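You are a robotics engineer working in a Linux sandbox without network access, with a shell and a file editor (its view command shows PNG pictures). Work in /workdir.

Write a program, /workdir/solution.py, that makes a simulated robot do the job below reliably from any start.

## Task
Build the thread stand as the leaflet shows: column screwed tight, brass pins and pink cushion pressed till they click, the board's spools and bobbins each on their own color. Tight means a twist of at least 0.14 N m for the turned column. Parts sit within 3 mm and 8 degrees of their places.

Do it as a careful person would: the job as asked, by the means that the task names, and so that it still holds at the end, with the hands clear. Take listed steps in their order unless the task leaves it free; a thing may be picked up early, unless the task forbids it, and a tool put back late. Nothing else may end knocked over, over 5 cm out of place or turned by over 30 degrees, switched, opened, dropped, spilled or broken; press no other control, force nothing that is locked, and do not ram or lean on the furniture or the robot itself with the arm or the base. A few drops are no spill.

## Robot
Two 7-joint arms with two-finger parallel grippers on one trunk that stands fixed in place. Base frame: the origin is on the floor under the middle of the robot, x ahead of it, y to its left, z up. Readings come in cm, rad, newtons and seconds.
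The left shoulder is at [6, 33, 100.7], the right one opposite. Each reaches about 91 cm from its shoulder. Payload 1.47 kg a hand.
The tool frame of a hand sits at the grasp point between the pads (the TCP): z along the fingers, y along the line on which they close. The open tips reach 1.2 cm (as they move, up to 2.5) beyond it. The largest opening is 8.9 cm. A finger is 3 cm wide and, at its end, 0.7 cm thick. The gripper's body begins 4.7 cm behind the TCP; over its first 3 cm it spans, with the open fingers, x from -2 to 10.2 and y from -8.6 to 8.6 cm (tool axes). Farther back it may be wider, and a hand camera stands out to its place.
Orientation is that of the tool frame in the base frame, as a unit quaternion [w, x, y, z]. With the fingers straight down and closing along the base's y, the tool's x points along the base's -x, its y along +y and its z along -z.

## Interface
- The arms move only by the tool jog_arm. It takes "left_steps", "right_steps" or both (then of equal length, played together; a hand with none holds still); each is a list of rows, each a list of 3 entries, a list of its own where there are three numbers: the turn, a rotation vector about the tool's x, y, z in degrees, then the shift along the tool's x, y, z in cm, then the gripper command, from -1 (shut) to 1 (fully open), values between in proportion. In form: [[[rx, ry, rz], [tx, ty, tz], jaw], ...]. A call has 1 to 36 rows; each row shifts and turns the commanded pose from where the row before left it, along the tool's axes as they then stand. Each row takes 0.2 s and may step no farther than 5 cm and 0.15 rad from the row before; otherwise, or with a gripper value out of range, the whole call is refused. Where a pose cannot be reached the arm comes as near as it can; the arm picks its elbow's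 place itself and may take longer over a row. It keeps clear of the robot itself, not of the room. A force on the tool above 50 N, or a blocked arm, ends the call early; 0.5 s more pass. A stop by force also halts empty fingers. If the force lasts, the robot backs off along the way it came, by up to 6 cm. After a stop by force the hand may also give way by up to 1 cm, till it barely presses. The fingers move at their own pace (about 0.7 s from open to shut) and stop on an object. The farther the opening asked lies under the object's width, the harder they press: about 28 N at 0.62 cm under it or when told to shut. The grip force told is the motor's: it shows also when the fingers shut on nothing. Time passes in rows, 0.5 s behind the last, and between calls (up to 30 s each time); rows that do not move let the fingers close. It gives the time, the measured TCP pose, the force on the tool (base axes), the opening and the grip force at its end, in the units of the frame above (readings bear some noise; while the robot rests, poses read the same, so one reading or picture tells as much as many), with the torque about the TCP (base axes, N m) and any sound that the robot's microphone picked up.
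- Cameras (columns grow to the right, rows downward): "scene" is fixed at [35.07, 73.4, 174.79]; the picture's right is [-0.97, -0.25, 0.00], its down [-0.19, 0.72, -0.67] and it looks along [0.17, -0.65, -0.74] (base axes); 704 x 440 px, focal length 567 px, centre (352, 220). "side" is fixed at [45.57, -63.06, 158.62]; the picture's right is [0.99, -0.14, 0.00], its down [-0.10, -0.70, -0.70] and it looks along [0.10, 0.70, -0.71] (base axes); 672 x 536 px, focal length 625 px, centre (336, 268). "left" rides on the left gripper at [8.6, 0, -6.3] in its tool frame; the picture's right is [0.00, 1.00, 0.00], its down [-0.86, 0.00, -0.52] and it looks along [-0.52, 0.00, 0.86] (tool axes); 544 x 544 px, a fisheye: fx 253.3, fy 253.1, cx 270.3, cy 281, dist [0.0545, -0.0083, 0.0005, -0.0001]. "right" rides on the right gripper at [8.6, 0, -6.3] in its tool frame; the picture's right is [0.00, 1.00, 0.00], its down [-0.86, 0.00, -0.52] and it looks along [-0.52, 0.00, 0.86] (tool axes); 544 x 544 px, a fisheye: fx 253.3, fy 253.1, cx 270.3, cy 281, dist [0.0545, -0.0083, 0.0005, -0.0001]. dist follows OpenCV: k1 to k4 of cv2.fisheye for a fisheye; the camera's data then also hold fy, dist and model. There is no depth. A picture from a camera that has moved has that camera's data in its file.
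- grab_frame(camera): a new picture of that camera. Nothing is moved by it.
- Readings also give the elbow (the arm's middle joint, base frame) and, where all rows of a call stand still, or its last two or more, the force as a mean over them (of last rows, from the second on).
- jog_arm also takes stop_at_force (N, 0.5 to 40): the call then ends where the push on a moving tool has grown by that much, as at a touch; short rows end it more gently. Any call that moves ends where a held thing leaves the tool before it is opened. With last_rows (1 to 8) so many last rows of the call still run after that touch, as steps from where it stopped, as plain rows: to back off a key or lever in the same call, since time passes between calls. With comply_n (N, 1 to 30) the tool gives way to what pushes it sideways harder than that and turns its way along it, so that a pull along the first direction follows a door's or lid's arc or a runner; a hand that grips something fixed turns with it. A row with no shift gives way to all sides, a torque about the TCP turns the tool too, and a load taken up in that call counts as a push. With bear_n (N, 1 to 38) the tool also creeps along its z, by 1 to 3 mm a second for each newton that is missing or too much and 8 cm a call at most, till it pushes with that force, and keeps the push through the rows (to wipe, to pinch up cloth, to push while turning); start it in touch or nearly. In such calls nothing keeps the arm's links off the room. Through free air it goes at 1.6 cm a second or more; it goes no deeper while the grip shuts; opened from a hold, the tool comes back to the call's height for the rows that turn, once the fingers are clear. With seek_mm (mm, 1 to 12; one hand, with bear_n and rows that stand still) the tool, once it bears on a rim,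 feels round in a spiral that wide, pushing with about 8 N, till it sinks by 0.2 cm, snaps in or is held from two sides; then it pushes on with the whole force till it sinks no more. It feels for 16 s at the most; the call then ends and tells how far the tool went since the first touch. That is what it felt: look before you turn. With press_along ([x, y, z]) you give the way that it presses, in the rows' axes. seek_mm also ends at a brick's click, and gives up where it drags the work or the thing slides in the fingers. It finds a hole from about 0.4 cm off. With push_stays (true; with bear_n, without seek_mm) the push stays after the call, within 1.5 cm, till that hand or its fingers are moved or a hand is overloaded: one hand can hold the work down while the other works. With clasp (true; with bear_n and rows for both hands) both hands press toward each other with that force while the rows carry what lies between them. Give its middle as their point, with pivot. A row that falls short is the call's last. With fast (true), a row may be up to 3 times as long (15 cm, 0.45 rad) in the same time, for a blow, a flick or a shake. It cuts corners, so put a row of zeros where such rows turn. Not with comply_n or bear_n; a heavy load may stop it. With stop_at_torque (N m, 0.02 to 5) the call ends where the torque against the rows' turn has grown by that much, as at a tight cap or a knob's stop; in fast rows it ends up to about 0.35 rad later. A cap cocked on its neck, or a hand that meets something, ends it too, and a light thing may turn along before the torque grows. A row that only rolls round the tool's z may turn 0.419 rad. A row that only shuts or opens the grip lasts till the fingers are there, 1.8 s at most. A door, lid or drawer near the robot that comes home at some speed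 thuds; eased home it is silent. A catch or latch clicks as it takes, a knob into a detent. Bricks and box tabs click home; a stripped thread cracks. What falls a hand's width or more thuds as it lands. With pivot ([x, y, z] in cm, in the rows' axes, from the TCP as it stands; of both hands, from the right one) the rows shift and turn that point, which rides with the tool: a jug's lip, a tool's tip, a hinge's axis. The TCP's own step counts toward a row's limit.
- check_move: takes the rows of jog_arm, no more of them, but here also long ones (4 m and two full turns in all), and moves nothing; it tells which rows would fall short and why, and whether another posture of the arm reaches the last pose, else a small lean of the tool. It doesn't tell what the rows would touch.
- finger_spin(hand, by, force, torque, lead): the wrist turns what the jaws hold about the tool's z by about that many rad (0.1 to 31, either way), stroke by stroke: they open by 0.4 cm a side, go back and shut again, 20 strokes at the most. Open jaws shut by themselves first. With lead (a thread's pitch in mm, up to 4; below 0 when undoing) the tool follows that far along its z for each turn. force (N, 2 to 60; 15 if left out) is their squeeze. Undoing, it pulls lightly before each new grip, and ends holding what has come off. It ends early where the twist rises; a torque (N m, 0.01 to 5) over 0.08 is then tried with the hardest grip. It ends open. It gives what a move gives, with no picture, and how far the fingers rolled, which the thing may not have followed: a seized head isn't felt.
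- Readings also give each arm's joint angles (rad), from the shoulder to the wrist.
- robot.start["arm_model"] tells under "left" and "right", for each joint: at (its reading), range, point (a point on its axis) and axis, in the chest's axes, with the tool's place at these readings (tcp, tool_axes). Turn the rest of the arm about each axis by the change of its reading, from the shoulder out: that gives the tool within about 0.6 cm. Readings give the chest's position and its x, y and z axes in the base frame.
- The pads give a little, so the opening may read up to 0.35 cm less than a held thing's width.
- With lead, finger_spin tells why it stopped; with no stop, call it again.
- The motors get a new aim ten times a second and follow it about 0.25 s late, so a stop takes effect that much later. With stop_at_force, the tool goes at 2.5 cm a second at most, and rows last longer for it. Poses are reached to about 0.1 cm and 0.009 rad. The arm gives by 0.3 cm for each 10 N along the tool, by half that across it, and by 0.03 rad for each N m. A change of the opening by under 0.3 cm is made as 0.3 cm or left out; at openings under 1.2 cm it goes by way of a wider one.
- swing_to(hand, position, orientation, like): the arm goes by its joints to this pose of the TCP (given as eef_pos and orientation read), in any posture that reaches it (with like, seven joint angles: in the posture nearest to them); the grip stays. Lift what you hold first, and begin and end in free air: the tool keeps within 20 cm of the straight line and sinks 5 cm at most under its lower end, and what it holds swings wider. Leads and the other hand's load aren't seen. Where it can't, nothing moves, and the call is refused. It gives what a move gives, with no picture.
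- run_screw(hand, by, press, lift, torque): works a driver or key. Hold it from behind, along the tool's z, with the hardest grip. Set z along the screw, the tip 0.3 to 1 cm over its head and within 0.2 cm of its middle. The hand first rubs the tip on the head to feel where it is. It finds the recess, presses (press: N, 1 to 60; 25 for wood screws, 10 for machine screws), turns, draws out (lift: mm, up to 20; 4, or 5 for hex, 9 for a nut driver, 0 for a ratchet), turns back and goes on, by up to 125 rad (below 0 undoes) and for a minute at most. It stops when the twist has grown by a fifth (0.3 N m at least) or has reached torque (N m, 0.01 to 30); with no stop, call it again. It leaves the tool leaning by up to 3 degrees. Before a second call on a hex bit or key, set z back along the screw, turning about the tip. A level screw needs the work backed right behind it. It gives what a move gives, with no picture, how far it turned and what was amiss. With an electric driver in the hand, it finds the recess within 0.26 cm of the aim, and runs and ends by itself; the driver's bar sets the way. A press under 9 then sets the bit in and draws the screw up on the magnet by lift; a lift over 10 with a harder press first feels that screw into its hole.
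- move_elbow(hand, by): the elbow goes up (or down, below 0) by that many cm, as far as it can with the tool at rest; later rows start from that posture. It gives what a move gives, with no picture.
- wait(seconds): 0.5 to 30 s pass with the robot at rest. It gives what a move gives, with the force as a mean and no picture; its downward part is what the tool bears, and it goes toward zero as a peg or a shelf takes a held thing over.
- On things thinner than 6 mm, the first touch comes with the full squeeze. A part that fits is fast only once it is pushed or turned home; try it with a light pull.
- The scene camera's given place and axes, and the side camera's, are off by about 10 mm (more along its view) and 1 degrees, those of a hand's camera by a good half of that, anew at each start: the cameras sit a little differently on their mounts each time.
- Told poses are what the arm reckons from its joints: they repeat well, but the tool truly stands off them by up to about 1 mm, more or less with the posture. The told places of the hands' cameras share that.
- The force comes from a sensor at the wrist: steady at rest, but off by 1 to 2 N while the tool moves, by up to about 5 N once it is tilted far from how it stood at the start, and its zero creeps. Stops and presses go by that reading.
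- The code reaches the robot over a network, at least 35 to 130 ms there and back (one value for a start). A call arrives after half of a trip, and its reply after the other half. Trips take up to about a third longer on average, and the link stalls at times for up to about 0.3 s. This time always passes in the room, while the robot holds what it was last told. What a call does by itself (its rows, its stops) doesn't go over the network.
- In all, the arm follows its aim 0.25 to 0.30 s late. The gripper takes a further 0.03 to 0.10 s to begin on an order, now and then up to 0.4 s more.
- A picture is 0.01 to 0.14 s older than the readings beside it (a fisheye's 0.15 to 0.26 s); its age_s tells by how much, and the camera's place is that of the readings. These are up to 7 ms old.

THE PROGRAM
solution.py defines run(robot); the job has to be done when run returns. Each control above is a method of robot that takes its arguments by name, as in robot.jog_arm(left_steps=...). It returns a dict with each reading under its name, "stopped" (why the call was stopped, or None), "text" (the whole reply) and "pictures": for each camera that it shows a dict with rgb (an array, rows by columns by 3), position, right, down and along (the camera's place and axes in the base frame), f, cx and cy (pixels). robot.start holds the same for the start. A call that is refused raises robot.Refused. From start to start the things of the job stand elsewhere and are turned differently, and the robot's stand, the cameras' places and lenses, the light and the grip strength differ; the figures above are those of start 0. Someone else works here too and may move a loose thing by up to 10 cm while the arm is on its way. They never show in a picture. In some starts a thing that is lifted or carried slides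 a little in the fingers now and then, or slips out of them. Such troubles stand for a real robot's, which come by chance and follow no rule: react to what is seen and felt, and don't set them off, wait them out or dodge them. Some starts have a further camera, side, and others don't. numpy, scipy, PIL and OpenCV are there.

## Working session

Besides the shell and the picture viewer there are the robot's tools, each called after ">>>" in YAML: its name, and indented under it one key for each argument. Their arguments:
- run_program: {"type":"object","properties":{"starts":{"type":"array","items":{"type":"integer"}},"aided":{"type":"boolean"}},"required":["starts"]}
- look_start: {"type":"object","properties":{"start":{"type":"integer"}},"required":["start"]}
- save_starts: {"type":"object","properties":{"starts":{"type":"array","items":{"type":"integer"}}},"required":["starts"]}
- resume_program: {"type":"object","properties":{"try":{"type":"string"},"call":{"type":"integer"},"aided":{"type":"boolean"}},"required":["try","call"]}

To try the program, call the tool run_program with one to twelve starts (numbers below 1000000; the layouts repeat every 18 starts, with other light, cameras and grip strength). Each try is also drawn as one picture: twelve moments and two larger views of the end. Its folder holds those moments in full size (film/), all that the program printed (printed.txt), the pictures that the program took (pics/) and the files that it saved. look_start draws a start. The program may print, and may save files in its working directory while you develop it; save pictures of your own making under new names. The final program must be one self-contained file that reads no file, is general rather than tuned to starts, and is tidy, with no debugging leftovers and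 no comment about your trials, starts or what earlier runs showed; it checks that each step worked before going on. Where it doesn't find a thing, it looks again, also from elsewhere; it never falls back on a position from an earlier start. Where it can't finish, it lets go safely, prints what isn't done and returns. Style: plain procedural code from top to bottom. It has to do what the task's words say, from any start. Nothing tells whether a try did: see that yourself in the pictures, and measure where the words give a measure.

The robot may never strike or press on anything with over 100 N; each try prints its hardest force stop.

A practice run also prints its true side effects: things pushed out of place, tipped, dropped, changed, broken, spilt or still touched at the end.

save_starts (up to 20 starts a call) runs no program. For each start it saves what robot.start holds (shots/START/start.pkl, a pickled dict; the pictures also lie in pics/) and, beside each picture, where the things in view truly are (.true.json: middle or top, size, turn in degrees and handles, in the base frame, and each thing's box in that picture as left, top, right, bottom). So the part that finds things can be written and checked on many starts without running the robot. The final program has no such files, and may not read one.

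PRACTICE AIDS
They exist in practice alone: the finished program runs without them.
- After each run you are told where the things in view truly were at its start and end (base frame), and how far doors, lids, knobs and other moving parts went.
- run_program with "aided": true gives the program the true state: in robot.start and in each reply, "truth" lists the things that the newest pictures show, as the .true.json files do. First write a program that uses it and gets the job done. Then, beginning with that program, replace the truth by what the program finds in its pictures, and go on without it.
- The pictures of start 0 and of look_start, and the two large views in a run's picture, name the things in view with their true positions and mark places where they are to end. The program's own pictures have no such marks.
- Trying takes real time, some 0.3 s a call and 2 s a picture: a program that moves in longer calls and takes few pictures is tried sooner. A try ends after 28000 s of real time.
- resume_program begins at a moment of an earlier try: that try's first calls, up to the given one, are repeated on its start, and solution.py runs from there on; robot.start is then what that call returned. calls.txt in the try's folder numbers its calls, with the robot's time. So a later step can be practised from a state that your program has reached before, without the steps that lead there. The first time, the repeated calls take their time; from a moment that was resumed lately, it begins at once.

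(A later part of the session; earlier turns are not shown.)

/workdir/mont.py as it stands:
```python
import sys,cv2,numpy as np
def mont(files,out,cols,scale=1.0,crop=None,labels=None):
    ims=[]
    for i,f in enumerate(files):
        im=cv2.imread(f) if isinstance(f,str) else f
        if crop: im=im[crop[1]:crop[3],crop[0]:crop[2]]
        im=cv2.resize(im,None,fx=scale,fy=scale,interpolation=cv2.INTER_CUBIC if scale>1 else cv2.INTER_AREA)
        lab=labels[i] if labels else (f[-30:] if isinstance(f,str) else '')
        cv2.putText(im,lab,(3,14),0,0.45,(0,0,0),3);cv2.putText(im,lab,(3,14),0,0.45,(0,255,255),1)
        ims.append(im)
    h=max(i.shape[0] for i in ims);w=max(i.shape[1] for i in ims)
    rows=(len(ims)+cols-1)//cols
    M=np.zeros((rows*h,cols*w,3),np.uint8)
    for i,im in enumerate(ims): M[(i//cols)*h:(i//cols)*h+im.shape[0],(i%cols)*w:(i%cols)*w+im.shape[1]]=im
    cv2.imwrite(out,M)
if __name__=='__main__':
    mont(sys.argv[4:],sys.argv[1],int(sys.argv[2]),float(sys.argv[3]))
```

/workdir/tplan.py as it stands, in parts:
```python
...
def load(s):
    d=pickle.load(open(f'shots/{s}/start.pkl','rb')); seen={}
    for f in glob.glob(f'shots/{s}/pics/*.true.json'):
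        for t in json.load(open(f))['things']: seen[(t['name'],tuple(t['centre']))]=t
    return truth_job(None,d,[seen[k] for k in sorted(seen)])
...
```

>>> run_program:
  starts: [0,1,2,3,4,5,6,7,8]
  aided: true

```text
start 0: the program ran to its end; ended at 83 s after 68 calls; force stops 0; side effects: none; picture: runs/016_start0/film.png
truly, at the start (base frame, cm): green wooden spool middle [65.0, 20.0, 88.9], turned -103.0 degrees; green plastic bobbin middle [72.3, 27.8, 86.6], turned -14.0 degrees; red wooden spool middle [56.4, 36.1, 87.5], turned 177.0 degrees; red plastic bobbin middle [57.2, -15.4, 87.5], turned -61.0 degrees; blue wooden spool middle [53.8, 24.4, 88.9], turned 176.0 degrees; blue plastic bobbin middle [59.3, 10.4, 87.5], turned 39.0 degrees; yellow wooden spool middle [53.6, 16.7, 88.9], turned 145.0 degrees; yellow plastic bobbin middle [73.0, 22.3, 86.9], turned -90.0 degrees; cushion collar middle [62.0, -28.2, 87.7], turned 138.0 degrees; turned column middle [48.5, -11.1, 88.0], turned -43.0 degrees; brass pin middle [53.2, -13.5, 90.7], turned -90.0 degrees; brass pin middle [53.2, -18.3, 90.7], turned -90.0 degrees; brass pin middle [53.2, -23.1, 90.7], turned -90.0 degrees; brass pin middle [53.2, -27.9, 90.7], turned -90.0 degrees; pink cushion top middle [70.1, -28.1, 88.9], turned -10.0 degrees; thread stand base middle [59.0, -1.0, 88.5], turned -90.0 degrees
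truly, at the end (base frame, cm): green wooden spool middle [65.0, 20.0, 88.9], turned -103.0 degrees; green plastic bobbin middle [72.3, 27.8, 86.6], turned -14.0 degrees; red wooden spool middle [56.4, 36.1, 87.5], turned 177.0 degrees; red plastic bobbin middle [57.2, -15.4, 87.5], turned -61.0 degrees; blue wooden spool middle [53.8, 24.4, 88.9], turned 176.0 degrees; blue plastic bobbin middle [59.3, 10.4, 87.5], turned 39.0 degrees; yellow wooden spool middle [53.6, 16.7, 88.9], turned 145.0 degrees; yellow plastic bobbin middle [73.0, 22.3, 86.9], turned -90.0 degrees; cushion collar middle [62.0, -28.2, 87.7], turned 138.0 degrees; turned column middle [48.5, -11.1, 88.0], turned -43.0 degrees; brass pin middle [53.2, -13.5, 90.7], turned -90.0 degrees; brass pin middle [53.2, -18.3, 90.7], turned -90.0 degrees; brass pin middle [53.2, -23.1, 90.7], turned -90.0 degrees; brass pin middle [53.2, -27.9, 90.7], turned -90.0 degrees; pink cushion top middle [70.1, -28.1, 88.9], turned -10.0 degrees
park True
park True
over True
left cal 100 22 True [54.26452304 -1.80059138 99.21605252]
left cal 0 45 True [48.99168662  5.42042745 97.8228725 ]
left cal -100 22 True [57.75349002  3.63809244 99.21605252]
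left cal -40 25 True [ 50.54489221  -0.40533985 100.00331472]
left survey 2 9 True
left survey 2 21 True
left survey 2 33 True
left survey -11 33 True
left survey -11 17 True
park True
over True
right cal 100 22 True [57.62783951 -5.60248457 99.21605252]
right cal 0 45 True [48.82081326 -7.14592407 97.8228725 ]
right cal -100 22 True [ 5.42880422e+01 -7.09453216e-02  9.92160525e+01]
right cal -40 25 True [49.33068934  1.17395737 98.74400361]
right survey 2 9 True
right survey 2 21 True
right survey 2 33 True
right survey -11 33 True
right survey -11 17 True
park True

start 1: the program ran to its end; ended at 84 s after 68 calls; force stops 0; side effects: none; picture: runs/016_start1/film.png
truly, at the start (base frame, cm): green wooden spool middle [78.7, 24.9, 87.5], turned 87.0 degrees; green plastic bobbin middle [70.5, 9.3, 87.5], turned -159.0 degrees; red wooden spool middle [54.6, 22.4, 88.9], turned 151.0 degrees; red plastic bobbin middle [69.1, 13.8, 87.5], turned -52.0 degrees; blue wooden spool middle [54.9, 12.3, 88.9], turned -158.0 degrees; blue plastic bobbin middle [65.4, 3.1, 87.5], turned 18.0 degrees; yellow wooden spool middle [54.4, 3.4, 88.9], turned 3.0 degrees; yellow plastic bobbin middle [74.6, 19.7, 87.5], turned -94.0 degrees; cushion collar middle [64.5, -30.5, 87.7], turned -50.0 degrees; turned column middle [67.2, -22.2, 88.3], turned -111.0 degrees; brass pin middle [58.2, -18.5, 90.7], turned -90.0 degrees; brass pin middle [58.2, -23.3, 90.7], turned -90.0 degrees; brass pin middle [58.2, -28.1, 90.7], turned -90.0 degrees; brass pin middle [58.2, -32.9, 90.7], turned -90.0 degrees; pink cushion top middle [78.4, -34.2, 88.5], turned 22.0 degrees; thread stand base middle [64.0, -6.0, 88.5], turned -90.0 degrees
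truly, at the end (base frame, cm): green wooden spool middle [78.7, 24.9, 87.5], turned 87.0 degrees; green plastic bobbin middle [70.5, 9.3, 87.5], turned -159.0 degrees; red wooden spool middle [54.6, 22.4, 88.9], turned 151.0 degrees; red plastic bobbin middle [69.1, 13.8, 87.5], turned -52.0 degrees; blue wooden spool middle [54.9, 12.3, 88.9], turned -158.0 degrees; blue plastic bobbin middle [65.4, 3.1, 87.5], turned 18.0 degrees; yellow wooden spool middle [54.4, 3.4, 88.9], turned 3.0 degrees; yellow plastic bobbin middle [74.6, 19.7, 87.5], turned -94.0 degrees; cushion collar middle [64.5, -30.5, 87.7], turned -50.0 degrees; turned column middle [67.2, -22.2, 88.3], turned -111.0 degrees; brass pin middle [58.2, -18.5, 90.7], turned -90.0 degrees; brass pin middle [58.2, -23.3, 90.7], turned -90.0 degrees; brass pin middle [58.2, -28.1, 90.7], turned -90.0 degrees; brass pin middle [58.2, -32.9, 90.7], turned -90.0 degrees; pink cushion top middle [78.4, -34.2, 88.5], turned 22.0 degrees
park True
park True
over True
left cal 100 22 True [59.24842789 -6.69874962 99.21605252]
left cal 0 45 True [54.13182138  0.63379801 97.8228725 ]
left cal -100 22 True [62.85334397 -1.33621736 99.21605252]
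left cal -40 25 True [ 55.55960632  -5.22396968 100.00331472]
left survey 2 9 True
left survey 2 21 True
left survey 2 33 True
left survey -11 33 True
left survey -11 17 True
park True
over True
right cal 100 22 True [ 62.14254355 -10.42894391  99.21605252]
right cal 0 45 True [ 53.22083572 -11.0197453   97.8228725 ]
right cal -100 22 True [59.41473054 -4.5713669  99.21605252]
right cal -40 25 True [54.61932486 -2.80240821 98.74400361]
right survey 2 9 True
right survey 2 21 True
right survey 2 33 True
right survey -11 33 True
right survey -11 17 True
park True

start 2: the program ran to its end; ended at 83 s after 68 calls; force stops 0; side effects: none; picture: runs/016_start2/film.png
truly, at the start (base frame, cm): green wooden spool middle [56.8, 16.4, 88.9], turned 38.0 degrees; green plastic bobbin middle [65.6, -7.6, 87.5], turned -1.0 degrees; red wooden spool middle [54.9, 35.8, 88.9], turned -139.0 degrees; red plastic bobbin middle [53.6, -8.4, 87.1], turned 5.0 degrees; blue wooden spool middle [61.5, 30.5, 88.9], turned 160.0 degrees; blue plastic bobbin middle [74.9, 32.0, 87.5], turned -103.0 degrees; yellow wooden spool middle [54.3, 29.7, 88.9], turned 132.0 degrees; yellow plastic bobbin middle [63.9, 19.1, 87.5], turned -32.0 degrees; cushion collar middle [65.6, -15.6, 87.7], turned -180.0 degrees; turned column middle [61.8, -28.2, 88.3], turned -99.0 degrees; brass pin middle [58.2, -8.5, 90.7], turned -90.0 degrees; brass pin middle [58.2, -13.3, 90.7], turned -90.0 degrees; brass pin middle [58.2, -18.1, 90.7], turned -90.0 degrees; brass pin middle [58.2, -22.9, 90.7], turned -90.0 degrees; pink cushion top middle [70.8, -27.1, 88.9], turned 65.0 degrees; thread stand base middle [64.0, 4.0, 88.5], turned -90.0 degrees
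truly, at the end (base frame, cm): green wooden spool middle [56.8, 16.4, 88.9], turned 38.0 degrees; green plastic bobbin middle [65.6, -7.6, 87.5], turned -1.0 degrees; red wooden spool middle [54.9, 35.8, 88.9], turned -139.0 degrees; red plastic bobbin middle [53.6, -8.4, 87.1], turned 5.0 degrees; blue wooden spool middle [61.5, 30.5, 88.9], turned 160.0 degrees; blue plastic bobbin middle [74.9, 32.0, 87.5], turned -103.0 degrees; yellow wooden spool middle [54.3, 29.7, 88.9], turned 132.0 degrees; yellow plastic bobbin middle [63.9, 19.1, 87.5], turned -32.0 degrees; cushion collar middle [65.6, -15.6, 87.7], turned -180.0 degrees; turned column middle [61.8, -28.2, 88.3], turned -99.0 degrees; brass pin middle [58.2, -8.5, 90.7], turned -90.0 degrees; brass pin middle [58.2, -13.3, 90.7], turned -90.0 degrees; brass pin middle [58.2, -18.1, 90.7], turned -90.0 degrees; brass pin middle [58.2, -22.9, 90.7], turned -90.0 degrees; pink cushion top middle [70.8, -27.1, 88.9], turned 65.0 degrees
park True
park True
over True
left cal 100 22 True [59.37631323  2.7010738  99.21605252]
left cal 0 45 True [53.36648851  9.32133994 97.8228725 ]
left cal -100 22 True [62.26801779  8.47950067 99.21605252]
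left cal -40 25 True [ 55.52955171   3.69344782 100.00331472]
left survey 2 9 True
left survey 2 21 True
left survey 2 33 True
left survey -11 33 True
left survey -11 17 True
park True
over True
right cal 100 22 True [62.74094301 -0.63470216 99.21605252]
right cal 0 45 True [53.97434835 -2.3933195  97.8228725 ]
right cal -100 22 True [59.26670694  4.81340357 99.21605252]
right cal -40 25 True [54.28035876  5.93655194 98.74400361]
right survey 2 9 True
right survey 2 21 True
right survey 2 33 True
right survey -11 33 True
right survey -11 17 True
park True

start 3: the program ran to its end; ended at 87 s after 68 calls; force stops 0; side effects: none; picture: runs/016_start3/film.png
truly, at the start (base frame, cm): green wooden spool middle [63.2, 35.7, 87.5], turned -174.0 degrees; green plastic bobbin middle [53.5, 2.3, 87.1], turned 8.0 degrees; red wooden spool middle [55.4, 27.8, 88.9], turned -10.0 degrees; red plastic bobbin middle [62.1, -10.9, 87.5], turned -95.0 degrees; blue wooden spool middle [63.5, 11.0, 88.9], turned -107.0 degrees; blue plastic bobbin middle [63.0, 18.2, 87.5], turned 111.0 degrees; yellow wooden spool middle [79.4, 27.6, 87.5], turned -101.0 degrees; yellow plastic bobbin middle [54.4, 21.4, 87.5], turned 111.0 degrees; cushion collar middle [77.9, -29.9, 87.4], turned -79.0 degrees; turned column middle [67.3, 16.4, 88.3], turned -92.0 degrees; brass pin middle [58.2, -13.5, 90.7], turned -90.0 degrees; brass pin middle [58.2, -18.3, 90.7], turned -90.0 degrees; brass pin middle [58.2, -23.1, 90.7], turned -90.0 degrees; brass pin middle [58.2, -27.9, 90.7], turned -90.0 degrees; pink cushion top middle [69.3, -20.5, 88.9], turned 177.0 degrees; thread stand base middle [64.0, -1.0, 88.5], turned -90.0 degrees
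truly, at the end (base frame, cm): green wooden spool middle [63.2, 35.7, 87.5], turned -174.0 degrees; green plastic bobbin middle [53.5, 2.3, 87.1], turned 8.0 degrees; red wooden spool middle [55.4, 27.8, 88.9], turned -10.0 degrees; red plastic bobbin middle [62.1, -10.9, 87.5], turned -95.0 degrees; blue wooden spool middle [63.5, 11.0, 88.9], turned -107.0 degrees; blue plastic bobbin middle [63.0, 18.2, 87.5], turned 111.0 degrees; yellow wooden spool middle [79.4, 27.6, 87.5], turned -101.0 degrees; yellow plastic bobbin middle [54.4, 21.4, 87.5], turned 111.0 degrees; cushion collar middle [77.9, -29.9, 87.4], turned -79.0 degrees; turned column middle [67.3, 16.4, 88.3], turned -92.0 degrees; brass pin middle [58.2, -13.5, 90.7], turned -90.0 degrees; brass pin middle [58.2, -18.3, 90.7], turned -90.0 degrees; brass pin middle [58.2, -23.1, 90.7], turned -90.0 degrees; brass pin middle [58.2, -27.9, 90.7], turned -90.0 degrees; pink cushion top middle [69.3, -20.5, 88.9], turned 177.0 degrees
park True
park True
over True
left cal 100 22 True [59.30041735 -1.98975324 99.21605252]
left cal 0 45 True [53.74238857  5.01411948 97.8228725 ]
left cal -100 22 True [62.56858982  3.58440329 99.21605252]
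left cal -40 25 True [ 55.52785173  -0.74471143 100.00331472]
left survey 2 9 True
left survey 2 21 True
left survey 2 33 True
left survey -11 33 True
left survey -11 17 True
park True
over True
right cal 100 22 True [62.4496557  -5.5455606  99.21605252]
right cal 0 45 True [53.5892066  -6.74487651 97.8228725 ]
right cal -100 22 True [59.32779433  0.11183756 99.21605252]
right cal -40 25 True [54.42267904  1.54883945 98.74400361]
right survey 2 9 True
right survey 2 21 True
right survey 2 33 True
right survey -11 33 True
right survey -11 17 True
park True

start 4: the program ran to its end; ended at 85 s after 68 calls; force stops 0; side effects: none; picture: runs/016_start4/film.png
truly, at the start (base frame, cm): green wooden spool middle [66.6, 24.0, 88.9], turned -97.0 degrees; green plastic bobbin middle [57.0, 9.0, 87.5], turned -5.0 degrees; red wooden spool middle [69.5, 17.4, 88.9], turned -14.0 degrees; red plastic bobbin middle [53.1, 30.4, 86.6], turned -6.0 degrees; blue wooden spool middle [79.8, 26.5, 87.5], turned -89.0 degrees; blue plastic bobbin middle [54.7, 24.4, 87.5], turned 123.0 degrees; yellow wooden spool middle [71.1, 12.0, 88.9], turned 148.0 degrees; yellow plastic bobbin middle [53.2, -6.4, 86.6], turned 66.0 degrees; cushion collar middle [66.1, -33.4, 87.7], turned 172.0 degrees; turned column middle [61.3, -21.6, 88.3], turned -9.0 degrees; brass pin middle [58.2, -13.5, 90.7], turned -90.0 degrees; brass pin middle [58.2, -18.3, 90.7], turned -90.0 degrees; brass pin middle [58.2, -23.1, 90.7], turned -90.0 degrees; brass pin middle [58.2, -27.9, 90.7], turned -90.0 degrees; pink cushion top middle [78.4, -29.5, 88.5], turned -102.0 degrees
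truly, at the end (base frame, cm): green wooden spool middle [66.6, 24.0, 88.9], turned -97.0 degrees; green plastic bobbin middle [57.0, 9.0, 87.5], turned -5.0 degrees; red wooden spool middle [69.5, 17.4, 88.9], turned -14.0 degrees; red plastic bobbin middle [53.1, 30.4, 86.6], turned -6.0 degrees; blue wooden spool middle [79.8, 26.5, 87.5], turned -89.0 degrees; blue plastic bobbin middle [54.7, 24.4, 87.5], turned 123.0 degrees; yellow wooden spool middle [71.1, 12.0, 88.9], turned 148.0 degrees; yellow plastic bobbin middle [53.2, -6.4, 86.6], turned 66.0 degrees; cushion collar middle [66.1, -33.4, 87.7], turned 172.0 degrees; turned column middle [61.3, -21.6, 88.3], turned -9.0 degrees; brass pin middle [58.2, -13.5, 90.7], turned -90.0 degrees; brass pin middle [58.2, -18.3, 90.7], turned -90.0 degrees; brass pin middle [58.2, -23.1, 90.7], turned -90.0 degrees; brass pin middle [58.2, -27.9, 90.7], turned -90.0 degrees; pink cushion top middle [78.4, -29.5, 88.5], turned -102.0 degrees
park True
park True
over True
left cal 100 22 True [59.30016351 -1.9885472  99.21605252]
left cal 0 45 True [53.74393225  5.01675159 97.8228725 ]
left cal -100 22 True [62.56976632  3.58477046 99.21605252]
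left cal -40 25 True [ 55.52791752  -0.74253732 100.00331472]
left survey 2 9 True
left survey 2 21 True
left survey 2 33 True
left survey -11 33 True
left survey -11 17 True
park True
over True
right cal 100 22 True [62.44845382 -5.5451505  99.21605252]
right cal 0 45 True [53.5876879  -6.74212348 97.8228725 ]
right cal -100 22 True [59.32808848  0.11307294 99.21605252]
right cal -40 25 True [54.42335334  1.5513718  98.74400361]
right survey 2 9 True
right survey 2 21 True
right survey 2 33 True
right survey -11 33 True
right survey -11 17 True
park True

start 5: the program ran to its end; ended at 84 s after 68 calls; force stops 0; side effects: none; picture: runs/016_start5/film.png
truly, at the start (base frame, cm): green wooden spool middle [57.0, 36.2, 88.9], turned -145.0 degrees; green plastic bobbin middle [48.3, 3.2, 87.0], turned -43.0 degrees; red wooden spool middle [63.6, 40.5, 87.5], turned 166.0 degrees; red plastic bobbin middle [68.0, 28.7, 87.5], turned -116.0 degrees; blue wooden spool middle [59.0, 28.0, 88.9], turned 44.0 degrees; blue plastic bobbin middle [53.9, 23.3, 87.5], turned 39.0 degrees; yellow wooden spool middle [51.0, 36.3, 88.9], turned 85.0 degrees; yellow plastic bobbin middle [47.3, 22.2, 86.9], turned -97.0 degrees; cushion collar middle [58.8, -16.4, 87.7], turned 119.0 degrees; turned column middle [57.8, -24.6, 88.3], turned -35.0 degrees; brass pin middle [53.2, -8.5, 90.7], turned -90.0 degrees; brass pin middle [53.2, -13.3, 90.7], turned -90.0 degrees; brass pin middle [53.2, -18.1, 90.7], turned -90.0 degrees; brass pin middle [53.2, -22.9, 90.7], turned -90.0 degrees; pink cushion top middle [69.6, -23.6, 88.9], turned -8.0 degrees
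truly, at the end (base frame, cm): green wooden spool middle [57.0, 36.2, 88.9], turned -145.0 degrees; green plastic bobbin middle [48.3, 3.2, 87.0], turned -43.0 degrees; red wooden spool middle [63.6, 40.5, 87.5], turned 166.0 degrees; red plastic bobbin middle [68.0, 28.7, 87.5], turned -116.0 degrees; blue wooden spool middle [59.0, 28.0, 88.9], turned 44.0 degrees; blue plastic bobbin middle [53.9, 23.3, 87.5], turned 39.0 degrees; yellow wooden spool middle [51.0, 36.3, 88.9], turned 85.0 degrees; yellow plastic bobbin middle [47.3, 22.2, 86.9], turned -97.0 degrees; cushion collar middle [58.8, -16.4, 87.7], turned 119.0 degrees; turned column middle [57.8, -24.6, 88.3], turned -35.0 degrees; brass pin middle [53.2, -8.5, 90.7], turned -90.0 degrees; brass pin middle [53.2, -13.3, 90.7], turned -90.0 degrees; brass pin middle [53.2, -18.1, 90.7], turned -90.0 degrees; brass pin middle [53.2, -22.9, 90.7], turned -90.0 degrees; pink cushion top middle [69.6, -23.6, 88.9], turned -8.0 degrees
park True
park True
over True
left cal 100 22 True [54.3317205   2.8717912  99.21605252]
left cal 0 45 True [48.56913232  9.70834694 97.8228725 ]
left cal -100 22 True [57.4337311   8.54009805 99.21605252]
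left cal -40 25 True [ 50.5240077    4.00479766 100.00331472]
left survey 2 9 True
left survey 2 21 True
left survey 2 33 True
left survey -11 33 True
left survey -11 17 True
park True
over True
right cal 100 22 True [57.93462129 -0.68301792 99.21605252]
right cal 0 45 True [49.24867645 -2.80440404 97.8228725 ]
right cal -100 22 True [54.23699505  4.61601336 99.21605252]
right cal -40 25 True [49.2082824   5.53098851 98.74400361]
right survey 2 9 True
right survey 2 21 True
right survey 2 33 True
right survey -11 33 True
right survey -11 17 True
park True

start 6: the program ran to its end; ended at 84 s after 68 calls; force stops 0; side effects: none; picture: runs/016_start6/film.png
truly, at the start (base frame, cm): green wooden spool middle [69.8, 5.1, 88.9], turned -18.0 degrees; green plastic bobbin middle [63.2, 10.9, 87.5], turned -36.0 degrees; red wooden spool middle [70.7, 22.7, 88.9], turned 171.0 degrees; red plastic bobbin middle [52.5, -6.5, 86.6], turned -77.0 degrees; blue wooden spool middle [57.0, 10.0, 88.9], turned -22.0 degrees; blue plastic bobbin middle [52.8, 24.9, 86.6], turned 100.0 degrees; yellow wooden spool middle [63.0, 4.9, 88.9], turned 103.0 degrees; yellow plastic bobbin middle [55.0, 5.1, 87.5], turned -34.0 degrees; cushion collar middle [67.5, -35.0, 87.7], turned 61.0 degrees; turned column middle [62.1, -26.4, 88.3], turned -13.0 degrees; brass pin middle [58.2, -18.5, 90.7], turned -90.0 degrees; brass pin middle [58.2, -23.3, 90.7], turned -90.0 degrees; brass pin middle [58.2, -28.1, 90.7], turned -90.0 degrees; brass pin middle [58.2, -32.9, 90.7], turned -90.0 degrees; pink cushion top middle [75.9, -38.6, 88.9], turned 48.0 degrees; thread stand base middle [64.0, -6.0, 88.5], turned -90.0 degrees
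truly, at the end (base frame, cm): green wooden spool middle [69.8, 5.1, 88.9], turned -18.0 degrees; green plastic bobbin middle [63.2, 10.9, 87.5], turned -36.0 degrees; red wooden spool middle [70.7, 22.7, 88.9], turned 171.0 degrees; red plastic bobbin middle [52.5, -6.5, 86.6], turned -77.0 degrees; blue wooden spool middle [57.0, 10.0, 88.9], turned -22.0 degrees; blue plastic bobbin middle [52.8, 24.9, 86.6], turned 100.0 degrees; yellow wooden spool middle [63.0, 4.9, 88.9], turned 103.0 degrees; yellow plastic bobbin middle [55.0, 5.1, 87.5], turned -34.0 degrees; cushion collar middle [67.5, -35.0, 87.7], turned 61.0 degrees; turned column middle [62.1, -26.4, 88.3], turned -13.0 degrees; brass pin middle [58.2, -18.5, 90.7], turned -90.0 degrees; brass pin middle [58.2, -23.3, 90.7], turned -90.0 degrees; brass pin middle [58.2, -28.1, 90.7], turned -90.0 degrees; brass pin middle [58.2, -32.9, 90.7], turned -90.0 degrees; pink cushion top middle [75.9, -38.6, 88.9], turned 48.0 degrees
park True
park True
over True
left cal 100 22 True [59.2485109  -6.69931391 99.21605252]
left cal 0 45 True [54.13103362  0.63262602 97.8228725 ]
left cal -100 22 True [62.85279011 -1.33635357 99.21605252]
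left cal -40 25 True [ 55.55951422  -5.22497206 100.00331472]
left survey 2 9 True
left survey 2 21 True
left survey 2 33 True
left survey -11 33 True
left survey -11 17 True
park True
over True
right cal 100 22 True [ 62.14317105 -10.42920702  99.21605252]
right cal 0 45 True [ 53.22154702 -11.02127241  97.8228725 ]
right cal -100 22 True [59.41452818 -4.57201654 99.21605252]
right cal -40 25 True [54.61887193 -2.80373727 98.74400361]
right survey 2 9 True
right survey 2 21 True
right survey 2 33 True
right survey -11 33 True
right survey -11 17 True
park True

start 7: the program ran to its end; ended at 85 s after 68 calls; force stops 0; side effects: none; picture: runs/016_start7/film.png
truly, at the start (base frame, cm): green wooden spool middle [60.9, 21.1, 88.9], turned 76.0 degrees; green plastic bobbin middle [51.3, 20.4, 87.5], turned -31.0 degrees; red wooden spool middle [55.0, 36.7, 88.9], turned -2.0 degrees; red plastic bobbin middle [49.3, 12.8, 87.5], turned 140.0 degrees; blue wooden spool middle [72.9, 37.5, 88.0], turned 97.0 degrees; blue plastic bobbin middle [59.5, 29.3, 87.5], turned -163.0 degrees; yellow wooden spool middle [46.5, 30.2, 87.5], turned -93.0 degrees; yellow plastic bobbin middle [64.4, 15.4, 87.5], turned 102.0 degrees; cushion collar middle [60.6, -17.4, 87.7], turned -162.0 degrees; turned column middle [46.9, -1.8, 87.7], turned 104.0 degrees; brass pin middle [53.2, -8.5, 90.7], turned -90.0 degrees; brass pin middle [53.2, -13.3, 90.7], turned -90.0 degrees; brass pin middle [53.2, -18.1, 90.7], turned -90.0 degrees; brass pin middle [53.2, -22.9, 90.7], turned -90.0 degrees; pink cushion top middle [52.0, -30.1, 88.6], turned 102.0 degrees; thread stand base middle [59.0, 4.0, 88.5], turned -90.0 degrees
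truly, at the end (base frame, cm): green wooden spool middle [60.9, 21.1, 88.9], turned 76.0 degrees; green plastic bobbin middle [51.3, 20.4, 87.5], turned -31.0 degrees; red wooden spool middle [55.0, 36.7, 88.9], turned -2.0 degrees; red plastic bobbin middle [49.3, 12.8, 87.5], turned 140.0 degrees; blue wooden spool middle [72.9, 37.5, 88.0], turned 97.0 degrees; blue plastic bobbin middle [59.5, 29.3, 87.5], turned -163.0 degrees; yellow wooden spool middle [46.5, 30.2, 87.5], turned -93.0 degrees; yellow plastic bobbin middle [64.4, 15.4, 87.5], turned 102.0 degrees; cushion collar middle [60.6, -17.4, 87.7], turned -162.0 degrees; turned column middle [46.9, -1.8, 87.7], turned 104.0 degrees; brass pin middle [53.2, -8.5, 90.7], turned -90.0 degrees; brass pin middle [53.2, -13.3, 90.7], turned -90.0 degrees; brass pin middle [53.2, -18.1, 90.7], turned -90.0 degrees; brass pin middle [53.2, -22.9, 90.7], turned -90.0 degrees; pink cushion top middle [52.0, -30.1, 88.6], turned 102.0 degrees
park True
park True
over True
left cal 100 22 True [54.33195861  2.87080643 99.21605252]
left cal 0 45 True [48.56792835  9.70614636 97.8228725 ]
left cal -100 22 True [57.43277337  8.53976754 99.21605252]
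left cal -40 25 True [ 50.52400687   4.0030096  100.00331472]
left survey 2 9 True
left survey 2 21 True
left survey 2 33 True
left survey -11 33 True
left survey -11 17 True
park True
over True
right cal 100 22 True [57.93622412 -0.68338227 99.21605252]
right cal 0 45 True [49.25100582 -2.80774103 97.8228725 ]
right cal -100 22 True [54.2367845   4.61438319 99.21605252]
right cal -40 25 True [49.207759    5.52763721 98.74400361]
right survey 2 9 True
right survey 2 21 True
right survey 2 33 True
right survey -11 33 True
right survey -11 17 True
park True

start 8: the program ran to its end; ended at 86 s after 68 calls; force stops 0; side effects: none; picture: runs/016_start8/film.png
truly, at the start (base frame, cm): green wooden spool middle [74.9, 30.1, 87.5], turned -104.0 degrees; green plastic bobbin middle [57.9, 11.6, 87.5], turned 79.0 degrees; red wooden spool middle [45.9, 30.6, 87.5], turned -84.0 degrees; red plastic bobbin middle [67.6, 29.5, 87.5], turned -30.0 degrees; blue wooden spool middle [55.2, 30.3, 88.9], turned -99.0 degrees; blue plastic bobbin middle [59.6, 28.3, 87.5], turned 167.0 degrees; yellow wooden spool middle [57.5, 20.0, 88.9], turned -47.0 degrees; yellow plastic bobbin middle [48.4, 21.1, 87.0], turned 26.0 degrees; cushion collar middle [48.0, -32.1, 87.4], turned 6.0 degrees; turned column middle [65.2, -15.2, 88.3], turned -173.0 degrees; brass pin middle [53.2, -13.5, 90.7], turned -90.0 degrees; brass pin middle [53.2, -18.3, 90.7], turned -90.0 degrees; brass pin middle [53.2, -23.1, 90.7], turned -90.0 degrees; brass pin middle [53.2, -27.9, 90.7], turned -90.0 degrees; pink cushion top middle [61.3, -33.4, 88.9], turned -118.0 degrees; thread stand base middle [59.0, -1.0, 88.5], turned -90.0 degrees
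truly, at the end (base frame, cm): green wooden spool middle [74.9, 30.1, 87.5], turned -104.0 degrees; green plastic bobbin middle [57.9, 11.6, 87.5], turned 79.0 degrees; red wooden spool middle [45.9, 30.6, 87.5], turned -84.0 degrees; red plastic bobbin middle [67.6, 29.5, 87.5], turned -30.0 degrees; blue wooden spool middle [55.2, 30.3, 88.9], turned -99.0 degrees; blue plastic bobbin middle [59.6, 28.3, 87.5], turned 167.0 degrees; yellow wooden spool middle [57.5, 20.0, 88.9], turned -47.0 degrees; yellow plastic bobbin middle [48.4, 21.1, 87.0], turned 26.0 degrees; cushion collar middle [48.0, -32.1, 87.4], turned 6.0 degrees; turned column middle [65.2, -15.2, 88.3], turned -173.0 degrees; brass pin middle [53.2, -13.5, 90.7], turned -90.0 degrees; brass pin middle [53.2, -18.3, 90.7], turned -90.0 degrees; brass pin middle [53.2, -23.1, 90.7], turned -90.0 degrees; brass pin middle [53.2, -27.9, 90.7], turned -90.0 degrees; pink cushion top middle [61.3, -33.4, 88.9], turned -118.0 degrees
park True
park True
over True
left cal 100 22 True [54.26452304 -1.80059138 99.21605252]
left cal 0 45 True [48.99168662  5.42042745 97.8228725 ]
left cal -100 22 True [57.75349002  3.63809244 99.21605252]
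left cal -40 25 True [ 50.54489221  -0.40533985 100.00331472]
left survey 2 9 True
left survey 2 21 True
left survey 2 33 True
left survey -11 33 True
left survey -11 17 True
park True
over True
right cal 100 22 True [57.62783951 -5.60248457 99.21605252]
right cal 0 45 True [48.82081326 -7.14592407 97.8228725 ]
right cal -100 22 True [ 5.42880422e+01 -7.09453216e-02  9.92160525e+01]
right cal -40 25 True [49.33068934  1.17395737 98.74400361]
right survey 2 9 True
right survey 2 21 True
right survey 2 33 True
right survey -11 33 True
right survey -11 17 True
park True
```

```bash
cd /workdir
python - <<'E'
import pickle,cv2,numpy as np
from mont import mont
ims=[];lab=[]
for s in range(9):
    S=pickle.load(open(f'runs/016_start{s}/shots.pkl','rb'))['shots']
    for i in (0,6,12,16): ims.append(S[i]['rgb'][:400,:,::-1].copy()); lab.append(f'{s} {i}')
mont(ims,'v/a.png',6,.6,labels=lab); print({k:v for k,v in S[0].items() if k not in('rgb','truth')})
E
```

```text
{'position': array([ 51.72,   8.09, 119.94]), 'right': array([ 2.0e-04, -1.0e+00, -1.5e-03]), 'down': array([-9.985e-01, -2.000e-04, -5.620e-02]), 'along': array([ 0.0562,  0.0016, -0.9985]), 'f': 253.3, 'cx': 270.3, 'cy': 281.0, 'fy': 253.1, 'dist': array([ 0.0545, -0.0083,  0.0005, -0.0001]), 'model': 'fisheye', 'age_s': 0.218, 'hand': 'left', 'tag': 'over', 'tool': (array([ 48.14,   8.02, 109.94]), array([[ 0.82611545,  0.00249959,  0.56349535],
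       [ 0.00132073, -0.999996  ,  0.00249959],
       [ 0.56349935, -0.00132073, -0.82611545]])), 'width': 8.88}
```

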